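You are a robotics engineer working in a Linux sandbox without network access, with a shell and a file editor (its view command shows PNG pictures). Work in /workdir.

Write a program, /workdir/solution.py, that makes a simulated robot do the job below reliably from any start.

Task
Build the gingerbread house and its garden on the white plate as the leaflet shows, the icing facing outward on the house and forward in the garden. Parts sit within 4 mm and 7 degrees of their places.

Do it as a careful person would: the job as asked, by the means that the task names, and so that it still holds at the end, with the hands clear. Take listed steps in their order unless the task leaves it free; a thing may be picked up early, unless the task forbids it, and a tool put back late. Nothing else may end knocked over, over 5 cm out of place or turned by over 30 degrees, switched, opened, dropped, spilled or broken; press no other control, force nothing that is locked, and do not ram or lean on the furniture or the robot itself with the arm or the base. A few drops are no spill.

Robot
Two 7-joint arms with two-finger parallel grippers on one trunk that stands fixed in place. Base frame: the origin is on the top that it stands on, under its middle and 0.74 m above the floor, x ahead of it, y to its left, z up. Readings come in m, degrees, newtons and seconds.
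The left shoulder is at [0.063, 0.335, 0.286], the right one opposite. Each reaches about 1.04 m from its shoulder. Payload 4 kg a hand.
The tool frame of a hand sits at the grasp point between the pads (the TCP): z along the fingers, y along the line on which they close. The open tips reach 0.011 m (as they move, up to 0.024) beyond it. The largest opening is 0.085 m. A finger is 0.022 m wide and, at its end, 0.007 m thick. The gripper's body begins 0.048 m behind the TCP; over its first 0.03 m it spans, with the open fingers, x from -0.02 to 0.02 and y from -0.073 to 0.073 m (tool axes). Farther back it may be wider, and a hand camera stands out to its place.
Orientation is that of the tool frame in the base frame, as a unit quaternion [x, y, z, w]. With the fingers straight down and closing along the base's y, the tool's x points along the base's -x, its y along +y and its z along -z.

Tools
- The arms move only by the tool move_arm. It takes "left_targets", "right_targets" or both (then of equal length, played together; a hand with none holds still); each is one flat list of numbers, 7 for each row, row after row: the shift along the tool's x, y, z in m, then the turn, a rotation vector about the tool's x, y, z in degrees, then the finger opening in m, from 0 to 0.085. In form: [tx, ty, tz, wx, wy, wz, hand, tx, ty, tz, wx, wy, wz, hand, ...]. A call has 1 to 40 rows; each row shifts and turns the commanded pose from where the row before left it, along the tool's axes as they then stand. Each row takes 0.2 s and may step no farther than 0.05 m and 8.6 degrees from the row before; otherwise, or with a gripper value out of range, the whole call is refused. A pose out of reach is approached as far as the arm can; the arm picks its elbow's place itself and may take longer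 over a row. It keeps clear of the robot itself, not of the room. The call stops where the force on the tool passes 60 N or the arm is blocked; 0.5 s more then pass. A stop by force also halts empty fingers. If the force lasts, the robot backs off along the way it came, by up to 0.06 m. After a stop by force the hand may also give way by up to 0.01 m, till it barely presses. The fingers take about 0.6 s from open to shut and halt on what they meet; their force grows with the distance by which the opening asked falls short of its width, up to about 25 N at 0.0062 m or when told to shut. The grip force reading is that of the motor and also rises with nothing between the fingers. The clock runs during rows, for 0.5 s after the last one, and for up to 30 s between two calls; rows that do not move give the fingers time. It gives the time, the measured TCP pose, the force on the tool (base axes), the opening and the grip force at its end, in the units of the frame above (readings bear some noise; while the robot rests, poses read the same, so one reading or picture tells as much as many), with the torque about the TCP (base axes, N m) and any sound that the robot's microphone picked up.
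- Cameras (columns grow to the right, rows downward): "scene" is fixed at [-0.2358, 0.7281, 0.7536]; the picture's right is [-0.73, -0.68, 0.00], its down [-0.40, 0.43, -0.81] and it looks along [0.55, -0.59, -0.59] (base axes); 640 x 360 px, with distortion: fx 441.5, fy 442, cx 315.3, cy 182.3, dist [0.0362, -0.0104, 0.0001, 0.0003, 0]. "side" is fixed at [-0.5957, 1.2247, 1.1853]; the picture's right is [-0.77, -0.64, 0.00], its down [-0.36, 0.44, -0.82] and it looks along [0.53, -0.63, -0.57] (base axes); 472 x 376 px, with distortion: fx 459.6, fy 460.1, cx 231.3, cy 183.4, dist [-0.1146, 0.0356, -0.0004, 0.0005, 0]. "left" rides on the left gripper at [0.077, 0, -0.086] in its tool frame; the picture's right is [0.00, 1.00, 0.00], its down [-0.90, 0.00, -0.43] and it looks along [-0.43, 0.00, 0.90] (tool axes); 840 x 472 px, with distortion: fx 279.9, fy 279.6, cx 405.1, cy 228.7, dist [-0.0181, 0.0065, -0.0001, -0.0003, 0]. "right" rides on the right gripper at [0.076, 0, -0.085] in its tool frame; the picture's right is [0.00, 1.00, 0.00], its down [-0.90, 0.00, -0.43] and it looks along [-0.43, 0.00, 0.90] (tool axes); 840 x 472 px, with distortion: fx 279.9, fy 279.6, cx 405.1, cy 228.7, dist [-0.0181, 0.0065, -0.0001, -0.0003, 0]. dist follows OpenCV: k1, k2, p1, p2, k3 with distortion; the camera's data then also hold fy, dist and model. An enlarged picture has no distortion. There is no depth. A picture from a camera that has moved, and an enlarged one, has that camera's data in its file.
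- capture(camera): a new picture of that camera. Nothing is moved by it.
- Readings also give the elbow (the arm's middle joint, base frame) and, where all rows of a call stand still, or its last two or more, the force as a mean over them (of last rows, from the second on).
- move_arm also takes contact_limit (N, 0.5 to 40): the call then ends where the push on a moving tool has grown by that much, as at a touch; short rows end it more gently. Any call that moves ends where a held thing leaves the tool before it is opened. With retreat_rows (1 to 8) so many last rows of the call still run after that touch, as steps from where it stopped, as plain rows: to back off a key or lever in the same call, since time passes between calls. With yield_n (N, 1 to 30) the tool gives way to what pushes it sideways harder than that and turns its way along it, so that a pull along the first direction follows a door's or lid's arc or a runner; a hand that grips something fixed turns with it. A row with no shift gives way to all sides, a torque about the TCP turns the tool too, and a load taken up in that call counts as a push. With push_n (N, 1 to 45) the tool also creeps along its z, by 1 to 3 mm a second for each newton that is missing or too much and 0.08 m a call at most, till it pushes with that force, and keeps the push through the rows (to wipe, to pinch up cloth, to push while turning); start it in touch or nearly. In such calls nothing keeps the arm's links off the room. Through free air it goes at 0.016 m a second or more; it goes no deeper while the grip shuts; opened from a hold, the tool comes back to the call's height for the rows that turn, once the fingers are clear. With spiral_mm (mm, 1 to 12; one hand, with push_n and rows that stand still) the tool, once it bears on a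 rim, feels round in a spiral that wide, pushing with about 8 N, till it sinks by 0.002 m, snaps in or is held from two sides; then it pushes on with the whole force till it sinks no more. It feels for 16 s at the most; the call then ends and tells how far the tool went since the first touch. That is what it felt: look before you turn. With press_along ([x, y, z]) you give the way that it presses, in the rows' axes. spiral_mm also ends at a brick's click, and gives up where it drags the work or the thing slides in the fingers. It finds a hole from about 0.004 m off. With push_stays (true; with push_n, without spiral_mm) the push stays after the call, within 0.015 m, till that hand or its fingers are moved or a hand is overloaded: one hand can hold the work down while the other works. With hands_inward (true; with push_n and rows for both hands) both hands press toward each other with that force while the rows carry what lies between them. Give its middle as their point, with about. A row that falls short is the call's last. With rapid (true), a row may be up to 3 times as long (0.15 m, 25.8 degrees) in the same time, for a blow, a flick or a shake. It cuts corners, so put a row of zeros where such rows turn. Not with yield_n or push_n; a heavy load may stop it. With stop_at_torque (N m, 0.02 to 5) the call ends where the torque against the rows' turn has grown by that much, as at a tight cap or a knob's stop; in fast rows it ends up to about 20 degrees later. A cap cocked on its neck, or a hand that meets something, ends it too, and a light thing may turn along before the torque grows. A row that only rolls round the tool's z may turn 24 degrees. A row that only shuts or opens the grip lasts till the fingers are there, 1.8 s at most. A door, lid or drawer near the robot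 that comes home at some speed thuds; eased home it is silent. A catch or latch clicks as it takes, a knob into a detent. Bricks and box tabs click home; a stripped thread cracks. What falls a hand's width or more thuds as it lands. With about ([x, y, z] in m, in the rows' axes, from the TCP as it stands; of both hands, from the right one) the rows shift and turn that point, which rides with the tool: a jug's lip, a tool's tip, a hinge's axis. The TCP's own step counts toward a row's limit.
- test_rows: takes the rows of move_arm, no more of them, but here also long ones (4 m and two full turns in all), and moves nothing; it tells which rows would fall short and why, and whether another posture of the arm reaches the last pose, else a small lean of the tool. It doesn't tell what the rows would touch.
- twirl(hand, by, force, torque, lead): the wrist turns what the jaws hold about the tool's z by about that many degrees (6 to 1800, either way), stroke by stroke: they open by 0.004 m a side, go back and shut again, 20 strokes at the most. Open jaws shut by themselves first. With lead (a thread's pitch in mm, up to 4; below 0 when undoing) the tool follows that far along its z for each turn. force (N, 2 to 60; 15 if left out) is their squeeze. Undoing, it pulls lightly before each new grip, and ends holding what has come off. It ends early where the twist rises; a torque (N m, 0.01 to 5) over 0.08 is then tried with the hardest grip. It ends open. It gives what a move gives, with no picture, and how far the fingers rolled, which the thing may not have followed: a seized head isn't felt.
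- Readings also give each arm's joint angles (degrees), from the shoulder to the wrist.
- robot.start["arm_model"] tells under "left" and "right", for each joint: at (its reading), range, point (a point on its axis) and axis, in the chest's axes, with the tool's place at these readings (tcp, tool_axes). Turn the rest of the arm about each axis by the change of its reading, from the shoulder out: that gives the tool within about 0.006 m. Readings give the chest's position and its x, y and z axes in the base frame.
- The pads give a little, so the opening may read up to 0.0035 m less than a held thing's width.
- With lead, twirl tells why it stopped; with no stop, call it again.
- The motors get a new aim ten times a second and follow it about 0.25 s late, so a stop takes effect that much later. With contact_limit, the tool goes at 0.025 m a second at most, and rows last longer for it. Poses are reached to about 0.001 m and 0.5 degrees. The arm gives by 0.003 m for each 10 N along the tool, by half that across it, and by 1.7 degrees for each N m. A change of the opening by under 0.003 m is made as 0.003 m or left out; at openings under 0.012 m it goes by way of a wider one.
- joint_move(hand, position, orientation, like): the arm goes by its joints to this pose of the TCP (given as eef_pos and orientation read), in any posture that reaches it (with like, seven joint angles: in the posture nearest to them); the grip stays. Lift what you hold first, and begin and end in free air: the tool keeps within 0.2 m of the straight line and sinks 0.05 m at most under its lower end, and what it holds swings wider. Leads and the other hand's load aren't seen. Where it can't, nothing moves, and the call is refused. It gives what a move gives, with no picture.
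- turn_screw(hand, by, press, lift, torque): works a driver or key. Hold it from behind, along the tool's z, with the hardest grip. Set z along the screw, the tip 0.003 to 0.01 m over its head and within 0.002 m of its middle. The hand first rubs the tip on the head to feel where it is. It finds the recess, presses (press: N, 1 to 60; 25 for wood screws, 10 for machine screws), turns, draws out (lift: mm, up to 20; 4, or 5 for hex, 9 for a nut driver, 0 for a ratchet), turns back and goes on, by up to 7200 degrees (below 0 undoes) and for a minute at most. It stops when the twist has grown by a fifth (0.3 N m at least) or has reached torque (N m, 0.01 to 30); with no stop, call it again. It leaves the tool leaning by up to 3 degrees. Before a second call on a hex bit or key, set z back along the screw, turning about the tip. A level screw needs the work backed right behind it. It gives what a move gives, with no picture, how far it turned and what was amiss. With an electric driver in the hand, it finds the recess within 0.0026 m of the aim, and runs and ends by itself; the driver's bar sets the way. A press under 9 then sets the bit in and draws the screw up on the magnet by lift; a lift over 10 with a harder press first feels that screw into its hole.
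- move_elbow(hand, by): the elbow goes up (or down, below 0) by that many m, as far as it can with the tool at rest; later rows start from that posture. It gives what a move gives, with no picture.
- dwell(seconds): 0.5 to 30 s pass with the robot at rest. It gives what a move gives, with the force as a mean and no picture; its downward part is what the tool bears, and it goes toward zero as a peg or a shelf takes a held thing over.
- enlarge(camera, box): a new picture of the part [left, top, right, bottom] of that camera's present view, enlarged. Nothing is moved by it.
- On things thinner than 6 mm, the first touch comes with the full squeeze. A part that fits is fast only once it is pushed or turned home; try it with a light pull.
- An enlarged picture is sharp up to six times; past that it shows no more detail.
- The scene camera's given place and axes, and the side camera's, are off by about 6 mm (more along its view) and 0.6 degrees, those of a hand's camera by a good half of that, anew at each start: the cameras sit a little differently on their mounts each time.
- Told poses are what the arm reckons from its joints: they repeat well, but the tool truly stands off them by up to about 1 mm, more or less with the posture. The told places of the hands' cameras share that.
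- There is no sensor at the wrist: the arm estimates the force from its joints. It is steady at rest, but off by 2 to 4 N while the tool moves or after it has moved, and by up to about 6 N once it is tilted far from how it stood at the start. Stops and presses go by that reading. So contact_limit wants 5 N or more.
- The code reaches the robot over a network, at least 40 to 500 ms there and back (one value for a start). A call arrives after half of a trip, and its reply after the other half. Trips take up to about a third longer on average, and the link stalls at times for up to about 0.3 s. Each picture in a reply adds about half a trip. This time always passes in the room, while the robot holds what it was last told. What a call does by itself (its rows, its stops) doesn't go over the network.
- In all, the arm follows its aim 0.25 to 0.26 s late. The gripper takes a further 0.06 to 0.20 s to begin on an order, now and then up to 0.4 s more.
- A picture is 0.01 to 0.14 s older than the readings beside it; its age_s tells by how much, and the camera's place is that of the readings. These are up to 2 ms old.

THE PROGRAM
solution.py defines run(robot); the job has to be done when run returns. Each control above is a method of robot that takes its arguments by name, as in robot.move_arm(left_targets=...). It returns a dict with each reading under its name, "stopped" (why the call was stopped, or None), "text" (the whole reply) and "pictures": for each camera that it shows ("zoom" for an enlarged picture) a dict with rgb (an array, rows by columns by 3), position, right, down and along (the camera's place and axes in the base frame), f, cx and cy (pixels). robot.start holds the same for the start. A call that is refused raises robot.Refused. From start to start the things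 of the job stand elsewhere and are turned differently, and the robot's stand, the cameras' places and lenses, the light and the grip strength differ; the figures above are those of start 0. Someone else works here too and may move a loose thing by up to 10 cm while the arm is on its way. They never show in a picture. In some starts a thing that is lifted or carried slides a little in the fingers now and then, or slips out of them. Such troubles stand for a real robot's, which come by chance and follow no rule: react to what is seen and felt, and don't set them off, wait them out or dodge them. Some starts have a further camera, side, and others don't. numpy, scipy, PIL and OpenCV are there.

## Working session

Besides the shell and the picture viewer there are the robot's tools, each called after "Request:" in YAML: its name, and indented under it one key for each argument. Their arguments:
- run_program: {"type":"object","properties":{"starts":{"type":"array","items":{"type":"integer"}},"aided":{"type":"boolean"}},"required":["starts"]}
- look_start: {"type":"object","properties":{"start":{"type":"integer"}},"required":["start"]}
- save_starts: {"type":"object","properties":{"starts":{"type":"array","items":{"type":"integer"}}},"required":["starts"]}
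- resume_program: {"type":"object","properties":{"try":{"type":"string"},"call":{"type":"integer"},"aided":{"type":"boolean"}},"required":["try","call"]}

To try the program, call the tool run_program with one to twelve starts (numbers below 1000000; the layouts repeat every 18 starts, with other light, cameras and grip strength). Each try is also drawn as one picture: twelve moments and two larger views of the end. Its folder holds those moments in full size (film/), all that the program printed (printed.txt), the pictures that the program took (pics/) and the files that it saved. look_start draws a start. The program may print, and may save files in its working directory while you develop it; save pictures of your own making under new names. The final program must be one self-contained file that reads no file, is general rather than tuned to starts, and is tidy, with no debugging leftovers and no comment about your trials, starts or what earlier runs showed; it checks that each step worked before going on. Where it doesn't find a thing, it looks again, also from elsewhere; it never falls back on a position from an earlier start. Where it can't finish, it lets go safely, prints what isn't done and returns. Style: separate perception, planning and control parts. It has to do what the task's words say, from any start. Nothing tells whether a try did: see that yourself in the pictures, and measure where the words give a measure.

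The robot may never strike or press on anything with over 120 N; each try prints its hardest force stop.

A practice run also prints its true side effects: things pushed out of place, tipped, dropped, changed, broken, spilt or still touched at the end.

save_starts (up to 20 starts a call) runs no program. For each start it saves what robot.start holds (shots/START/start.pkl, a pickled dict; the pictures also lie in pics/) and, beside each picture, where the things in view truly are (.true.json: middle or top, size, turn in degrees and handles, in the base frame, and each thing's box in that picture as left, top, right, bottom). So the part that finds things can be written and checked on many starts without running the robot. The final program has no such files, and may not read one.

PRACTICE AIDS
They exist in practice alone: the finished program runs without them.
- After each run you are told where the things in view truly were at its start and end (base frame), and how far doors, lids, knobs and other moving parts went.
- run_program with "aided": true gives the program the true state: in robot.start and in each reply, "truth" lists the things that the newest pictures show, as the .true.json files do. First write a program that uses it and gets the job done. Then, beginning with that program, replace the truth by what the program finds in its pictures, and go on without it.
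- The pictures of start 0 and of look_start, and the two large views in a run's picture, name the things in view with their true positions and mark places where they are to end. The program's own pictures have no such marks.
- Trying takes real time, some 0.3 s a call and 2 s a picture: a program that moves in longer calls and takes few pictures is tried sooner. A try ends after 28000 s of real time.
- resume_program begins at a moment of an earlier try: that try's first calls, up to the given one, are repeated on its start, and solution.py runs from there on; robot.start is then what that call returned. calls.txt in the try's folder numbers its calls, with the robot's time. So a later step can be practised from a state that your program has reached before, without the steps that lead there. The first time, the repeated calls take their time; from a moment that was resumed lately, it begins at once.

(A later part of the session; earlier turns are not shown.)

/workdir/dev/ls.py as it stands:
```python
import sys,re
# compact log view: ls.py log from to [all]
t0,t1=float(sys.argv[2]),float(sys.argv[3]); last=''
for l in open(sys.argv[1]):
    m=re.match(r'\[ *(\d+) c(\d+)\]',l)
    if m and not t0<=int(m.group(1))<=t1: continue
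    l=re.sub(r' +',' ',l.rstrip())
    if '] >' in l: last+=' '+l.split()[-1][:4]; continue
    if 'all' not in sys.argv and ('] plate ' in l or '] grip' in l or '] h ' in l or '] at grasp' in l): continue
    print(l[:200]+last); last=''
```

```bash
cd /workdir; cat src/s5_control.py; cat src/s2_kit.py
```

```text
# ==================================================================================================
# Control
# ==================================================================================================

TOUCH = 6.0
FIRM_GRIP, WEAK_GRIP = 2.9, 1.4


class Trouble(Exception):
    """A step did not work out."""


class Arm:
    """One arm with its gripper and camera.

    Its aim is the pose that it should have. The pose that the robot is commanded differs from that
    by the error which the arm has shown lately. Its way back leads from the work to free air.
    """

    def __init__(self, robot, side):
        self.robot, self.side = robot, side
        self.kinematics = Kinematics(robot.start, side)
        self.note(robot.start)
        self.start_from(self.pose)
        self.opening, self.held, self.way_back = WIDE_OPEN, None, []
        self.lens = View(robot.start["pictures"][side])
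        self.mount, self.correction = inverse(self.pose) @ self.lens.told, np.eye(4)

    def note(self, reply):
        position, orientation, joints, force, self.gap, self.squeeze = (
            reply[f"{self.side}_{name}"]
            for name in ("eef_pos", "orientation", "joint angles", "ft_force", "finger_gap", "gripper_force"))
        self.pose = make_pose(Rotation.from_quat(orientation).as_matrix(), position)
        self.joints, self.force, self.stopped = np.radians(joints), np.array(force), reply["stopped"]
        noted(self, reply)  #DBG

    def start_from(self, pose):
        self.aim, self.command, self.errors = pose, pose, [np.zeros(6)]

    # ---- Where it is ----

    @property
    def camera(self):
        return self.mount @ self.correction

    @property
    def eye(self):
        return transform(self.pose, self.camera[:3, 3])

    @property
    def carried(self):
        """The held part as it stands in the base frame."""
        return Part(self.held.shape, self.pose @ self.held.pose)

    def in_tool(self):
        return join_balls([hand_balls(self.opening), self.held.balls if self.held else NO_BALLS])

    def balls(self, postures=None):
        """The whole arm with what it holds, as it stands or in all of some postures."""
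        postures = self.joints[None] if postures is None else postures
        return join_balls([*self.kinematics.body(postures, self.in_tool()), self.kinematics.column])

    def hand(self, back=1.0):
        """The hand as it stands, from the tips to so far behind the tool's origin."""
        balls = hand_balls(self.gap)
        return move_balls(self.pose, balls[balls[:, 2] > -back])

    # ---- Looking ----

    def look(self, target, radius, blockers=NO_BALLS):
        """An enlarged view of all that lies within a radius of the target."""
        local = transform(inverse(self.pose @ self.camera), target)
        size = np.array(self.lens.rgb.shape[1::-1])
        scale = self.lens.f / max(local[2], 0.05)
        half = size * np.clip(scale * radius / size[1], 1 / 12, 0.499)
        middle = np.clip(scale * local[:2] + self.lens.middle, half, size - half)
        box = np.round(np.r_[middle - half, middle + half]).astype(int).tolist()
        picture = self.robot.enlarge(camera=self.side, box=box)["pictures"]["zoom"]
        return View(picture, self.correction, join_balls([self.hand(80 * MM), blockers]))

    # ---- Moving ----

    def follow(self, route):
        """Moves through the postures of a route, by the joints; false if the robot finds no way to one of them."""
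        for first, last in zip(route, route[1:]):
            count = int(np.ceil(np.degrees(np.abs(last - first)[:6].max()) / 50 + 1e-3))
            for joints in np.linspace(first, last, count + 1)[1:]:
                pose = self.kinematics.forward(joints[None])[0][0]
                try:
                    self.note(self.robot.joint_move(
                        hand=self.side, position=pose[:3, 3].tolist(), like=np.degrees(joints).tolist(),
                        orientation=Rotation.from_matrix(pose[:3, :3]).as_quat().tolist()))
                except self.robot.Refused:
                    return False
                self.start_from(pose)
                self.check()
                if self.stopped:
                    raise Trouble(f"the {self.side} arm was stopped on its way")
        return True

    def move(self, goal, pace=25 * MM, **options):
        """Moves the tool in a straight line, by so much a row; false if something stopped it."""
        whole = step_of(inverse(self.command) @ goal @ nudge(-np.median(self.errors[-7:], axis=0)))
        count = min(int(max(length(whole[:3]) / pace, np.degrees(length(whole[3:])) / 5)) + 1, 40)
        rows, command = [], self.command
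        for share in np.arange(1, count + 1) / count:
            step = step_of(inverse(command) @ self.command @ nudge(share * whole))
            along, about = np.round(step[:3], 4), np.round(np.degrees(step[3:]), 1)
            command = command @ nudge(np.r_[along, np.radians(about)])
            rows.append([*along, *about, self.opening])
        self.play(rows, **options)
        self.aim, self.command = goal, command
        self.errors.append(step_of(inverse(command) @ self.pose))
        self.check()
        return not self.stopped

    def advance(self, goal, pace=25 * MM, **options):
        """Moves toward the work and remembers the way back."""
        self.way_back.append(self.aim)
        return self.move(goal, pace, **options)

    def withdraw(self):
        """Goes back the way it came, and up to free air."""
        while self.way_back:
            self.move(self.way_back.pop(), 8 * MM)
        above = aloft(self.aim, self.in_tool())
        if above[2, 3] > self.aim[2, 3] + MM:
            self.move(above, 15 * MM)

    def play(self, rows, **options):
        self.note(self.robot.move_arm(**{f"{self.side}_targets": np.ravel(rows).tolist()}, **options))

    def check(self):
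        """Takes note of a stop, of a pose that was not reached and of a load that is lost."""
        if not self.stopped and length((self.pose - self.command)[:3, 3]) > 10 * MM:
            self.stopped = "fell short"
        if self.stopped:
            self.start_from(self.pose)
        if self.held and "left the tool" in str(self.stopped):
            name = self.held.shape.name
            self.release()
            raise Trouble(f"the {name} slipped out of the fingers")

    # ---- Gripping ----

    def set_opening(self, *openings):
        self.opening = openings[-1]
        self.play([[0, 0, 0, 0, 0, 0, opening] for opening in openings for _ in range(2)])
        self.check()

    def grip(self, grip):
        """Shuts the fingers by stages; true if they hold.

        The parts are brittle, so the opening asked stays within a millimetre of the narrowest that has been read.
        The jaws stop a little differently each time, so they shut anew until they press about as hard as they can.
        """
        narrowest, touches = grip.width + 2.2 * MM, 0
        for _ in range(24):
            asked = max(min(grip.width, narrowest) - 0.6 * MM, narrowest - 0.9 * MM)
            self.set_opening(asked + 5 * MM, asked)
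            log('   grip %.1f -> %.1f %.1f N' % (asked / MM, self.gap / MM, self.squeeze))  #DBG
            narrowest = min(narrowest, self.gap)
            if narrowest < grip.least:
                break
            square = asked < grip.width - 0.35 * MM or touches > 4
            if square and self.squeeze >= max(FIRM_GRIP - 0.3 * touches, WEAK_GRIP):
                return True
            touches += self.squeeze > WEAK_GRIP / 2
        self.set_opening(grip.width + OPEN_BY)
        return False

    def release(self):
        self.held = None
        self.set_opening(self.gap + OPEN_BY)


# ==================================================================================================
# The kit: its shapes and the leaflet's plan
# ==================================================================================================

THICKNESS = 6.9 * MM
SKIN = THICKNESS / 2
TRAY_FLOOR = 5.0 * MM
HOLDER_HEIGHT = 12.0 * MM
PLATE_TOP = 16.0 * MM
SLOT_DEPTH = 11.5 * MM
BALL_RADIUS = 11.7 * MM
BALL_HEIGHT = 61.5 * MM
KNOB_HEIGHT = 16.0 * MM


def mirrored(right_half):
    """A counter-clockwise outline from its right half, given in millimetres from the bottom up."""
    left_half = [(-x, z) for x, z in reversed(right_half) if x > 0]
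    return np.array(list(right_half) + left_half) * MM


def arc(x, z, radius, first, last):
    return [(x + radius * np.cos(a), z + radius * np.sin(a)) for a in np.radians(span(first, last, 15))]


def disc(radius):
    return np.array(arc(0, 0, radius, 0, 360)[:-1]) * MM


def rectangle(width, height):
    return mirrored([(width / 2, -height / 2), (width / 2, height / 2)])


def walk(outline, pitch):
    """Points along an outline that keep off its corners, with their outward normals."""
    points, normals = [], []
    for first, last in zip(outline, np.roll(outline, -1, axis=0)):
        count = max(1, int(np.linalg.norm(last - first) / pitch))
        points += [first + (last - first) * (i + 0.5) / count for i in range(count)]
        normals += [unit(np.array([last[1] - first[1], first[0] - last[0]]))] * count
    return np.array(points), np.array(normals)


def sight_normals(points, tangents, outward, eye):
    """Normals of the planes through the eye and an edge, pointing to the edge's outer side."""
    normals = unit(np.cross(tangents, points - eye))
    return normals * np.sign(dot(normals, outward))[:, None]


class Prism:
    """An outline in the x-z plane of its frame, extruded evenly along y."""
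    CELL = 0.25 * MM

    def __init__(self, outline, depth, colour, frame=np.eye(4)):
        self.half, self.colour, self.frame = depth / 2, colour, frame
        self.corners = np.insert(outline, 1, 0.0, axis=1)
        self.sides = unit(np.roll(self.corners, -1, axis=0) - self.corners)
        self.rim, self.rim_normals = (np.insert(a, 1, 0.0, axis=1) for a in walk(outline, 2 * MM))
        self.origin = outline.min(0) - 2 * self.CELL
        cells = (outline - self.origin) / self.CELL
        mask = np.zeros(np.ceil(cells.max(0)[::-1]).astype(int) + 3, np.uint8)
        cv2.fillPoly(mask, [np.round(cells * 16).astype(np.int32)], 1, shift=4)
        self.inset = cv2.distanceTransform(mask, cv2.DIST_L2, 3) * self.CELL

    def contains(self, points, margin=0.0):
        local = transform(inverse(self.frame), points)
        cell = np.round((local[..., ::2] - self.origin) / self.CELL).astype(int)
        cell = np.clip(cell, 0, np.array(self.inset.shape[::-1]) - 1)
        return (self.inset[cell[..., 1], cell[..., 0]] > margin) & (np.abs(local[..., 1]) < self.half)

    def face(self, margin, pitch=3 * MM):
        """Points of the middle plane that keep a margin from the outline."""
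        low, high = self.corners.min(0), self.corners.max(0)
        points = transform(self.frame, grid(span(low[0], high[0], pitch), [0.0], span(low[2], high[2], pitch)))
        return points[self.contains(points, margin)]

    def balls(self):
        radius = self.inset.max()
        if radius < self.half:
            ends = self.half - radius
            return as_balls(transform(self.frame, grid([0.0], span(-ends, ends, 3 * MM), [0.0])), radius)
        border = transform(self.frame, (self.rim - self.half * self.rim_normals)[::2])
        return as_balls(np.vstack([self.face(self.half + MM, 4.5 * MM), border]), self.half)

    def contour(self, eye):
        """Points of the edges between a seen and an unseen face, with their sight normals."""
        eye, y_axis = transform(inverse(self.frame), eye), np.array([0.0, 1.0, 0.0])
        points, tangents, outward = [], [], []
        side_seen = dot(eye - self.rim, self.rim_normals) > 0
        for sign in (-1, 1):
            face_seen = sign * eye[1] > self.half
            normals = self.rim_normals[side_seen != face_seen]
            points.append(self.rim[side_seen != face_seen] + sign * self.half * y_axis)
            tangents.append(np.cross(normals, y_axis))
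            outward.append(normals if face_seen else np.tile(sign * y_axis, (len(normals), 1)))
        seen = dot(eye - self.corners, np.cross(y_axis, self.sides)) > 0
        before = np.roll(self.sides, 1, axis=0)
        convex = np.cross(before, self.sides)[:, 1] < 0
        across = span(MM - self.half, self.half - MM, 1.6 * MM)[:, None] * y_axis
        for i in np.flatnonzero(convex & (seen != np.roll(seen, 1))):
            points.append(self.corners[i] + across)
            tangents.append(np.tile(y_axis, (len(across), 1)))
            outward.append(np.tile(before[i] - self.sides[i], (len(across), 1)))
        points = np.vstack(points)
        normals = sight_normals(points, np.vstack(tangents), np.vstack(outward), eye)
        return transform(self.frame, points), normals @ self.frame[:3, :3].T


class Ball:
    def __init__(self, centre, radius, colour):
        self.centre, self.radius, self.colour = np.array(centre), radius, colour

    def contains(self, points):
        return np.linalg.norm(points - self.centre, axis=-1) < self.radius

    def balls(self):
        return as_balls(self.centre, self.radius)

    def contour(self, eye):
        sine = self.radius / np.linalg.norm(eye - self.centre)
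        axes = np.linalg.svd((eye - self.centre)[None])[2][1:]
        around = np.array(arc(0, 0, 1, 0, 360)[:-1] + arc(0, 0, 1, 7.5, 352.5)) @ axes
        normals = sine * unit(eye - self.centre) + np.sqrt(1 - sine ** 2) * around
        return self.centre + self.radius * normals, normals


class Shape:
    """A part in its own frame: x along it, z up from its foot, the icing toward -y."""

    def __init__(self, name, *solids, foot=0.0, studs=NO_BALLS):
        self.name, self.solids, self.foot = name, solids, foot
        self.balls = join_balls([studs] + [solid.balls() for solid in solids])
        self.centre = (self.balls[:, :3].min(0) + self.balls[:, :3].max(0)) * [0, 0.5, 0.5]

    def contains(self, points):
        return np.any([solid.contains(points) for solid in self.solids], axis=0)

    def contours(self, eye):
        """For each colour, the points of the silhouette and their sight normals."""
        reach = np.geomspace(0.7, 90, 22) * MM
        for solid in self.solids:
            points, normals = solid.contour(eye)
            beside = points + 0.7 * MM * normals
            rays = beside[:, None] + np.r_[-reach, reach][:, None] * unit(eye - beside)[:, None]
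            free = ~self.contains(rays).any(1)
            yield solid.colour, points[free], normals[free]


class Plate:
    """The building plate: its origin is the middle of its top, and its front is toward -y."""
    name = "plate"
    HALF = np.array([125.0, 100.0]) * MM
    SLOTS = [(0, 74.5, 100.7, 7.3), (0, -18.5, 100.7, 7.3), (-46.5, 28, 7.6, 69), (46.5, 28, 7.6, 69),
             (-96, 50, 21, 7.6), (96, 50, 21, 7.6), (-73, -78, 57, 7.6), (73, -78, 57, 7.6), (0, -78, 31, 7.6)]
    HOLES = [(-98, -20), (98, -20)]

    def __init__(self):
        cuts = [rectangle(w, h) + np.array([x, y]) * MM for x, y, w, h in self.SLOTS]
        cuts += [disc(3.25)[::2] + np.array(hole) * MM for hole in self.HOLES]
        points, normals = walk(mirrored([self.HALF * [1, -1] / MM, self.HALF / MM]), 3 * MM)
        straight = (self.HALF - np.abs(points)).max(1) > 22 * MM
        edges = [(points[straight], normals[straight])] + [walk(cut[::-1], 2 * MM) for cut in cuts]
        self.rim, self.rim_normals = (np.insert(np.vstack(a), 2, 0.0, axis=1) for a in zip(*edges))
        self.centre = np.zeros(3)

    def contours(self, eye):
        yield "white", self.rim, sight_normals(self.rim, np.cross(self.rim_normals, [0, 0, 1]), self.rim_normals, eye)


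def biscuit(name, right_half):
    return Shape(name, Prism(mirrored(right_half), THICKNESS, "biscuit"), foot=right_half[0][0] * MM)


def lollipop(colour):
    stick = Prism(disc(2.75), 52 * MM, "stick", shift(z=26 * MM) @ turn("x", 90))
    return Shape(colour + " lollipop", Ball((0, 0, BALL_HEIGHT), BALL_RADIUS, colour), stick)


GABLE_OUTLINE = [(50, 0), (50, 66), (35, 81), (40.3, 86.3), (40.8, 89.7), (33.7, 96.8), (30.3, 96.3), (25, 91),
                 (0, 116)]
PLATE = Plate()
WINDOW_GABLE = biscuit("window gable", GABLE_OUTLINE)
DOOR_GABLE = biscuit("door gable", GABLE_OUTLINE)
WALL = biscuit("side wall", [(34, 0), (34, 11.5), (42, 11.5), (42, 64)])
TREE = biscuit("tree", [(10, 0), (10, 22), (24, 22), (11, 40), (19, 40), (7, 57), (13.5, 57), (0, 76)])
MAN = biscuit("gingerbread man", [(15, 0), (15, 13), (14.7, 17), (9, 33), (9, 37), *arc(17, 43, 6, -90, 90),
                                  (9, 49), (9, 51), (6.2, 51), *arc(0, 59.5, 10.5, -45, 75), (0, 70)])
FENCE = biscuit("fence", [(28, 0), (28, 11.5), (36, 11.5), (36, 34.5), (28.8, 41), (21.6, 34.5), (14.4, 41),
                          (7.2, 34.5), (0, 41)])
ROOF = Shape("roof", Prism(rectangle(128, 82), THICKNESS, "biscuit"),
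             Prism(disc(8.5), KNOB_HEIGHT, "red", shift(y=-SKIN - KNOB_HEIGHT / 2)),
             studs=as_balls([(-25 * MM, -SKIN - MM, 0), (25 * MM, -SKIN - MM, 0)], 3.5 * MM))
CANDY = Shape("candy stick", Prism(disc(5.5), 110 * MM, "striped", turn("z", 90)))
RED_LOLLIPOP, YELLOW_LOLLIPOP = lollipop("red"), lollipop("yellow")
UPRIGHT_BISCUITS = (WINDOW_GABLE, DOOR_GABLE, WALL, TREE, MAN, FENCE)
LOLLIPOPS = (RED_LOLLIPOP, YELLOW_LOLLIPOP)


@dataclass(eq=False)
class Place:
    """Where a part belongs in the plate's frame, the way out of there and how deep it engages.

    A part comes down a little aside of its place where it has to pass close to a neighbour,
    and it is let go a short drop above its place.
    """
    shape: Shape
    pose: np.ndarray
    way_out: np.ndarray
    depth: float
    aside: tuple = (0.0, 0.0, 0.0)
    drop: float = 0.6 * MM

    def holds(self, pose):
        """Whether a part with this pose in the plate's frame is seated. A lollipop leans a little in its hole."""
        off = inverse(self.pose) @ pose
        along, across, upright = np.diag(off)[:3]
        if self.shape in LOLLIPOPS:
            return length(off[:3, 3]) < 3.2 * MM and upright > np.cos(np.radians(8))
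        cosine = {CANDY: abs(along), ROOF: min(abs(along), across)}.get(self.shape, min(along, across, upright))
        moved = length(transform(off, self.shape.centre) - self.shape.centre)
        return moved < 3.2 * MM and cosine > np.cos(np.radians(5))


def slot(shape, x, y, yaw=0, aside=(0, 0)):
    pose = shift(x * MM, y * MM, -SLOT_DEPTH) @ turn("z", yaw)
    return Place(shape, pose, UP, SLOT_DEPTH, (aside[0] * MM, aside[1] * MM, 0.0))


def roof_side(yaw):
    frame = shift(y=28 * MM, z=-SLOT_DEPTH) @ turn("z", yaw)
    pose = frame @ shift(y=-30 * MM, z=86 * MM) @ turn("x", -45) @ shift(y=-SKIN)
    return Place(ROOF, pose, -pose[:3, 1], 10.3 * MM, drop=MM)


RIDGE = Place(CANDY, shift(y=28 * MM, z=121.8 * MM - SLOT_DEPTH) @ turn("z", 90), UP, 8 * MM, drop=2.2 * MM)
LEAFLET = [
    [slot(WINDOW_GABLE, 0, 74.5, 180)],
    [slot(WALL, -46.5, 28, -90, (0, -8)), slot(WALL, 46.5, 28, 90, (0, -8))],
    [slot(DOOR_GABLE, 0, -18.5, 0, (0, -6))],
    [roof_side(-90), roof_side(90)],
    [RIDGE],
    [slot(TREE, -96, 50, 0, (-5, 0)), slot(TREE, 96, 50, 0, (5, 0))],
    [slot(YELLOW_LOLLIPOP, 98, -20), slot(RED_LOLLIPOP, -98, -20)],
    [slot(FENCE, -73, -78), slot(FENCE, 73, -78), slot(MAN, 0, -78)],
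]
ALL_PLACES = [place for step in LEAFLET for place in step]
BEARING_PLACES = ALL_PLACES[:ALL_PLACES.index(RIDGE)]


@dataclass(eq=False)
class Part:
    """A part that has been seen: its pose, whether its kind and facing are sure, and the way to lift it."""
    shape: Shape
    pose: np.ndarray
    sure: bool = True
    way_out: np.ndarray = field(default_factory=UP.copy)

    @property
    def centre(self):
        return transform(self.pose, self.shape.centre)

    @property
    def balls(self):
        return move_balls(self.pose, self.shape.balls)

    @property
    def lies(self):
        return self.shape not in (ROOF, CANDY) and self.pose[2, 2] < 0.7
```

```bash
cd /workdir; python3 dev/ls.py runs/018_start64/log.txt 985 1080 all; ls runs/018_start49 | head -20; cat dev/mont.py dev/dbg.py
```

```text
[ 986 c587] pick look q 0.91 n 127 [ 1.88 0.25 0.01 0.12 -0.01 -0.01] k185
[ 990 c589] at grasp [-0.01 -0.13 -0.08 -0.25 0.06 -0.14]
[ 992 c590] grip 8.2 -> 8.4 0.1 N
[ 994 c591] grip 7.5 -> 6.7 0.2 N
[ 996 c592] grip 6.1 -> 7.2 2.7 N
[ 998 c593] grip 6.1 -> 6.7 3.7 N
[1002 c595] lifted gap 6.7 force 4.0
[1018 c600] watcher True [ 0.2 -0.05 0.16]
[1018 c601] plate q 0.98 n 266 [ 1.15 -0.99 -0.39 0.01 -0.04 -0.06]
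[1018 c602] plate q 0.00 n 0 [ 0. 0. 0. 0. -0. 0.]
[1018 c602] part q 0.88 [(7, 10), (108, 121)] [-1.65 1.42 -0.53 0.34 0.17 1.67] from seat [ -6.65 2.53 152.27 0.21 0.16 1.72] k186 k187
[1025 c605] plate q 1.00 n 192 [ 1.09 -0.72 -0.6 -0.02 -0.03 -0.06]
[1025 c606] plate q 1.00 n 47 [ 0.66 -0.67 -0.3 0.03 -0.01 0.02]
[1025 c606] part q 0.92 [(62, 71), (106, 112)] [-0.84 -0.06 1.14 0.88 0.6 -0.57] from seat [-5.52 0.25 29.03 1.11 0.5 -0.55] k188 k189
[1029 c609] plate q 1.00 n 160 [ 1.16 -0.77 -0.48 -0. -0.02 -0.05]
[1029 c610] plate q 0.90 n 69 [-1.46 -4.03 2.71 -0.08 -0.09 -0.12]
[1029 c610] part q 0.71 [(53, 72), (78, 112)] [ 1.53 0.39 -0.38 1.28 0.17 -0.75] from seat [ 1.57 0.42 13.88 1.28 0.28 -0.72] k190 k191
[1032 c611] h 12.5 lag 0.3 push 1.0 [-0.19 -0.51 0.32 -0.22 -0.01 0.02] F [ 0.8 -0.9 2.9] g 6.7/3.9
[1033 c612] h 9.9 lag 2.0 push 5.3 [-0.49 -0.4 2.02 -0.22 -0.01 0.02] F [ 1.2 -0.2 7.2] g 6.7/3.9
[1033 c613] plate q 0.92 n 161 [ 1.26 -0.66 -0.44 0.01 -0.03 -0.04]
[1033 c614] plate q 0.93 n 69 [-1.56 -4.36 2.81 -0.08 -0.1 -0.13]
[1033 c614] part q 0.63 [(43, 61), (57, 97)] [-0.05 -0.86 -0.88 -1.85 0.28 1.78] from seat [-0.63 -1.36 11.02 -2.08 0.28 1.79] k192 k193
[1033 c614] enter rise 3.1 far 3.5
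[1035 c616] plate q 0.97 n 172 [ 1.14 -0.83 -0.72 0.02 -0.02 -0.05]
[1035 c617] plate q 0.90 n 69 [-1.51 -4.09 2.72 -0.06 -0.09 -0.15]
[1035 c617] part q 0.61 [(45, 74), (70, 113)] [-0.22 -0.58 -0.99 -1.01 0.24 1.13] from seat [-0.39 -0.93 14.05 -1.26 0.24 1.15] k194 k195
[1038 c618] h 12.5 lag 0.0 push 0.9 [-0.1 -0.32 0.02 -0.23 0.2 0.07] F [ 0.8 -0.3 1.6] g 6.7/3.8
[1039 c619] h 9.9 lag 1.1 push 3.5 [-0.49 -0.12 1.12 -0.23 0.2 0.07] F [0.7 0.9 4.2] g 6.7/3.8
[1039 c620] plate q 0.97 n 152 [ 1.1 -0.81 -0.47 0.01 -0.01 -0.05]
[1039 c621] plate q 0.96 n 69 [-1.55 -4.07 2.72 -0.05 -0.1 -0.11]
[1039 c621] part q 0.68 [(48, 61), (60, 97)] [-0.32 -0.43 -0.04 -0.65 0.46 0.51] from seat [-0.77 -0.56 10.73 -0.86 0.66 0.58] k196 k197
[1039 c621] enter rise 3.1 far 3.4
[1041 c623] plate q 0.97 n 163 [ 1.15 -0.81 -0.39 0.01 -0.03 -0.05]
[1041 c624] plate q 0.87 n 69 [-1.57 -4.07 2.75 -0.05 -0.09 -0.14]
[1049 c626] watcher True [ 0. -0.26 0.2 ]
[1049 c627] plate q 1.00 n 88 [ 0.19 0.12 -0.3 -0.01 0.02 -0.12]
[1049 c627] part q 0.73 [(58, 73), (72, 111), (34, 41)] [-0.17 0.72 0.47 0.69 0.14 -0.87] from seat [ 0.12 0.37 14.69 0.48 0.35 -0.8 ] k198 k199 k200
[1051 c628] h 12.5 lag -0.3 push 2.0 [ 0.34 0.4 -0.3 0.13 0.2 -0.33] F [-0.6 -1.1 2.2] g 6.7/3.4
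[1052 c629] h 9.9 lag 1.4 push 4.7 [-0.16 0. 1.4 0.13 0.2 -0.33] F [-0.1 0.1 4.9] g 6.7/3.6
[1052 c630] plate q 0.96 n 157 [ 0.87 -0.88 -0.55 0.01 -0.03 -0.06]
[1052 c631] plate q 1.00 n 86 [ 0.06 0.08 -0.34 0. 0.04 -0.11]
[1052 c631] part q 0.70 [(51, 75), (30, 41)] [-7.83 -0.51 5.08 -0.69 7.64 -0.01] from seat [-7.71 -0.41 16.55 -0.54 7.84 -0.32] k201 k202
[1052 c631] enter rise 8.2 far 12.2
[1055 c633] plate q 0.97 n 166 [ 0.93 -0.91 -0.62 0. -0.03 -0.04]
[1055 c634] plate q 1.00 n 89 [ 0.14 0.1 -0.37 -0. 0.04 -0.1 ]
[1055 c634] part q 0.92 [(68, 73), (35, 39)] [-8.16 -0.64 5.26 -0.44 7.67 -0.07] from seat [-8.87 0.34 20.01 -0.29 7.87 -0.39] k203 k204
[1058 c635] h 12.5 lag 2.3 push 7.8 [-1.44 0.42 2.32 -0.03 -0.02 0.07] F [ 0. -1.5 7.5] g 6.7/3.9
[1058 c636] plate q 0.99 n 181 [ 1.28 -0.91 -0.43 -0.02 -0.03 -0.05]
[1058 c637] plate q 0.99 n 80 [ 0.19 0.16 -0.37 -0.01 0.04 -0.11]
[1058 c637] part q 0.96 [(58, 61), (40, 41)] [-4.75 -0.4 6.52 -1.12 0.49 -0.42] from seat [-6.55 0. 21.16 -1.14 0.47 -0.34] k205 k206
[1058 c637] enter rise 13.4 far 14.9
[1060 c639] plate q 0.97 n 201 [ 1.26 -0.93 -0.44 -0.01 -0.02 -0.07]
[1060 c640] plate q 1.00 n 91 [ 0.11 0.17 -0.26 0. 0.04 -0.11]
[1060 c640] part q 0.89 [(54, 61), (40, 45)] [-2.35 0.13 0.93 0.16 0.52 0.06] from seat [-6.98 -0.09 22.11 0.04 1.22 0.03] k207 k208
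[1063 c641] h 12.5 lag 9.4 push 6.1 [-6.02 -0.39 9.49 -0.12 0.9 0.01] F [ 1. -3.7 20.3] g 7.2/5.0
[1063 c642] plate q 0.99 n 211 [ 1.24 -0.74 -0.26 0.01 -0.03 -0.06]
[1063 c643] plate q 1.00 n 95 [ 0.22 0.14 -0.33 0. 0.03 -0.13]
[1063 c643] part q 0.89 [(57, 65), (40, 44)] [-1.59 1.27 0.47 1.05 4.33 -0.21] from seat [-7.59 0.7 22.3 0.91 5.24 -0.22] k209 k210
[1063 c643] enter rise 14.4 far 17.4
[1066 c645] plate q 0.98 n 173 [ 1.49 -0.72 -0.37 0.01 0.01 -0.09]
[1066 c646] plate q 0.88 n 49 [ 0.02 0.16 -0.02 0.01 0.02 -0.06]
[1073 c647] watcher True [ 0.21 -0.21 0.15]
[1073 c648] plate q 0.89 n 70 [-0. -0.2 -0.38 -0.02 0.02 -0.1 ]
[1073 c648] part q 0.27 [(18, 46), (0, 0), (12, 67)] [ 2.24 1.82 -1.8 2.26 1.14 3.92] from seat [9.13 2.68 2.55 2.6 0.25 3.74] k211 k212 k213
[1073 c648] TROUBLE the tree is not seen in the fingers
calls.txt
film
film.png
k001_view.jpg
k001_view.pkl
k002_view.jpg
k002_view.pkl
k003_view.jpg
k003_view.pkl
k004_view.jpg
k004_view.pkl
k005_view.jpg
k005_view.pkl
k006_view.jpg
k006_view.pkl
k007_view.jpg
k007_view.pkl
k008_view.jpg
k008_view.pkl
k009_view.jpg
import sys, cv2, numpy as np
def mont(files,out,cols=2,w=840):
    a=[]
    for f in files:
        im=cv2.imread(f) if isinstance(f,str) else f
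        im=cv2.resize(im,(w,int(round(im.shape[0]*w/im.shape[1]))),interpolation=cv2.INTER_AREA)
        if isinstance(f,str): cv2.putText(im,f.split('/')[-1][:-4],(4,16),0,0.5,(0,255,255),1)
        a.append(im)
    h=max(x.shape[0] for x in a); a=[np.pad(x,((0,h-x.shape[0]),(0,0),(0,0))) for x in a]
    while len(a)%cols: a.append(np.zeros_like(a[0]))
    cv2.imwrite(out,np.vstack([np.hstack(a[i:i+cols]) for i in range(0,len(a),cols)]))
if __name__=='__main__':
    mont(sys.argv[3:],'/workdir/v/a.png',int(sys.argv[1]),int(sys.argv[2]))

# ---- development only ----
import pickle, time, traceback, os
np.set_printoptions(suppress=True, precision=2, linewidth=200)
_D = dict(n=0, t=0.0, calls=0, truth=None, f=None)
def log(*a):
    if _D['f']: print('[%4.0f c%d]' % (_D['t'], _D['calls']), *a, file=_D['f'], flush=True)
def yaw_of(T): return round(float(np.degrees(np.arctan2(T[1, 0], T[0, 0]))), 2)
def step6(T): return step_of(T) * [1e3, 1e3, 1e3, 57.3, 57.3, 57.3]
def noted(arm, reply):
    _D['t'] = reply['time']
    if reply.get('stopped'): log('STOPPED', arm.side, reply['stopped'], arm.force)
    for line in reply['text'].split('\n'):
        if any(w in line for w in ('sound', 'thud', 'crack', 'click', 'snap', 'short', 'reach')) and _D['calls']: log('TEXT', line[:300])
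def begin(robot):
    _D['f'] = open('log.txt', 'w')
    for name in ('move_arm', 'joint_move', 'enlarge', 'capture', 'dwell'):
        def wrap(fn, name=name):
            def call(**kw):
                _D['calls'] += 1
                try: r = fn(**kw)
                except Exception as e:
                    log('REFUSED', name, str(e)[:300], {k: np.round(v, 3) for k, v in kw.items() if k in ('position', 'like')}); raise
                if r.get('truth') and name in ('enlarge', 'capture'): _D['truth'] = r['truth']
                return r
            return call
        setattr(robot, name, wrap(getattr(robot, name)))
def keep(name, view, items=(), edges=None, dots=None):
    _D['n'] += 1
    base = 'k%03d_%s' % (_D['n'], name)
    rgb = view.rgb.astype(np.uint8)
    pickle.dump(dict(png=cv2.imencode('.png', rgb)[1], pose=view.pose, told=view.told, f=view.f, middle=view.middle, blockers=view.blockers,
                     items=[(s.name, p) for s, p in items], truth=_D['truth']), open(base + '.pkl', 'wb'))
    im = rgb[..., ::-1].copy()
    extra = dots
    dots = lambda P, c: [cv2.circle(im, tuple(int(v) for v in np.clip(u, -1e6, 1e6)), 14, c, -1, cv2.LINE_AA, 4) for u in np.round(view.project(P) * 16)]
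    for shape, pose in items:
        for c, p, n in shape.contours(transform(inverse(pose), view.eye)):
            if len(p): dots(transform(pose, p), (255, 0, 255))
    for e, c in ((edges, (255, 255, 0)), (getattr(view, 'plate_trace', None), (0, 200, 0))):
        if e is not None and len(e.points): dots(e.points + e.offsets[:, None] * e.normals, c)
    if extra is not None and len(extra): dots(extra, (0, 0, 255))
    cv2.imwrite(base + '.jpg', im, [cv2.IMWRITE_JPEG_QUALITY, 88])
    log('   >', base)
def report_parts(parts):
    for p in parts: log('   found', p.shape.name, p.centre * 1e3, yaw_of(p.pose), 'q %.2f' % getattr(p, 'quality', 0), p.sure)
def give_up(setbacks): return setbacks.total() >= _D.get('limit', 5)
def restore(job): pass
def save_state(job):
    w = job.world
    pickle.dump(dict(calls=_D['calls'], plates={a.side: p for a, p in w.plates.items()}, loose=[(p.shape.name, p.pose, p.sure) for p in w.loose],
                     built={ALL_PLACES.index(k): v for k, v in w.built.items()}, vacant=w.vacant, far=w.far_edge,
                     arms={a.side: (a.mount, a.correction, a.opening, a.kinematics.__dict__) for a in w.arms}), open('state%02d_c%d.pkl' % (len(w.built), _D['calls']), 'wb'))
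    log('STATE', len(w.built))
    if len(w.built) >= _D.get('stop', 99): raise SystemExit
_run = run
def run(robot):
    try: _run(robot)
    except SystemExit: pass
    except Exception:
        log(traceback.format_exc()); print(traceback.format_exc()[-600:])
```

```bash
cd /workdir; python3 dev/mont.py 2 800 runs/018_start49/k12[2-7]_put.jpg; grep -n "^44[0-5]" runs/018_start49/calls.txt | cut -c1-600
```

```text
440:440 847.2 s enlarge
441:441 848.9 s move_arm
442:442 850.1 s move_arm
443:443 851.5 s move_arm
444:444 851.9 s enlarge
445:445 852.5 s enlarge
```

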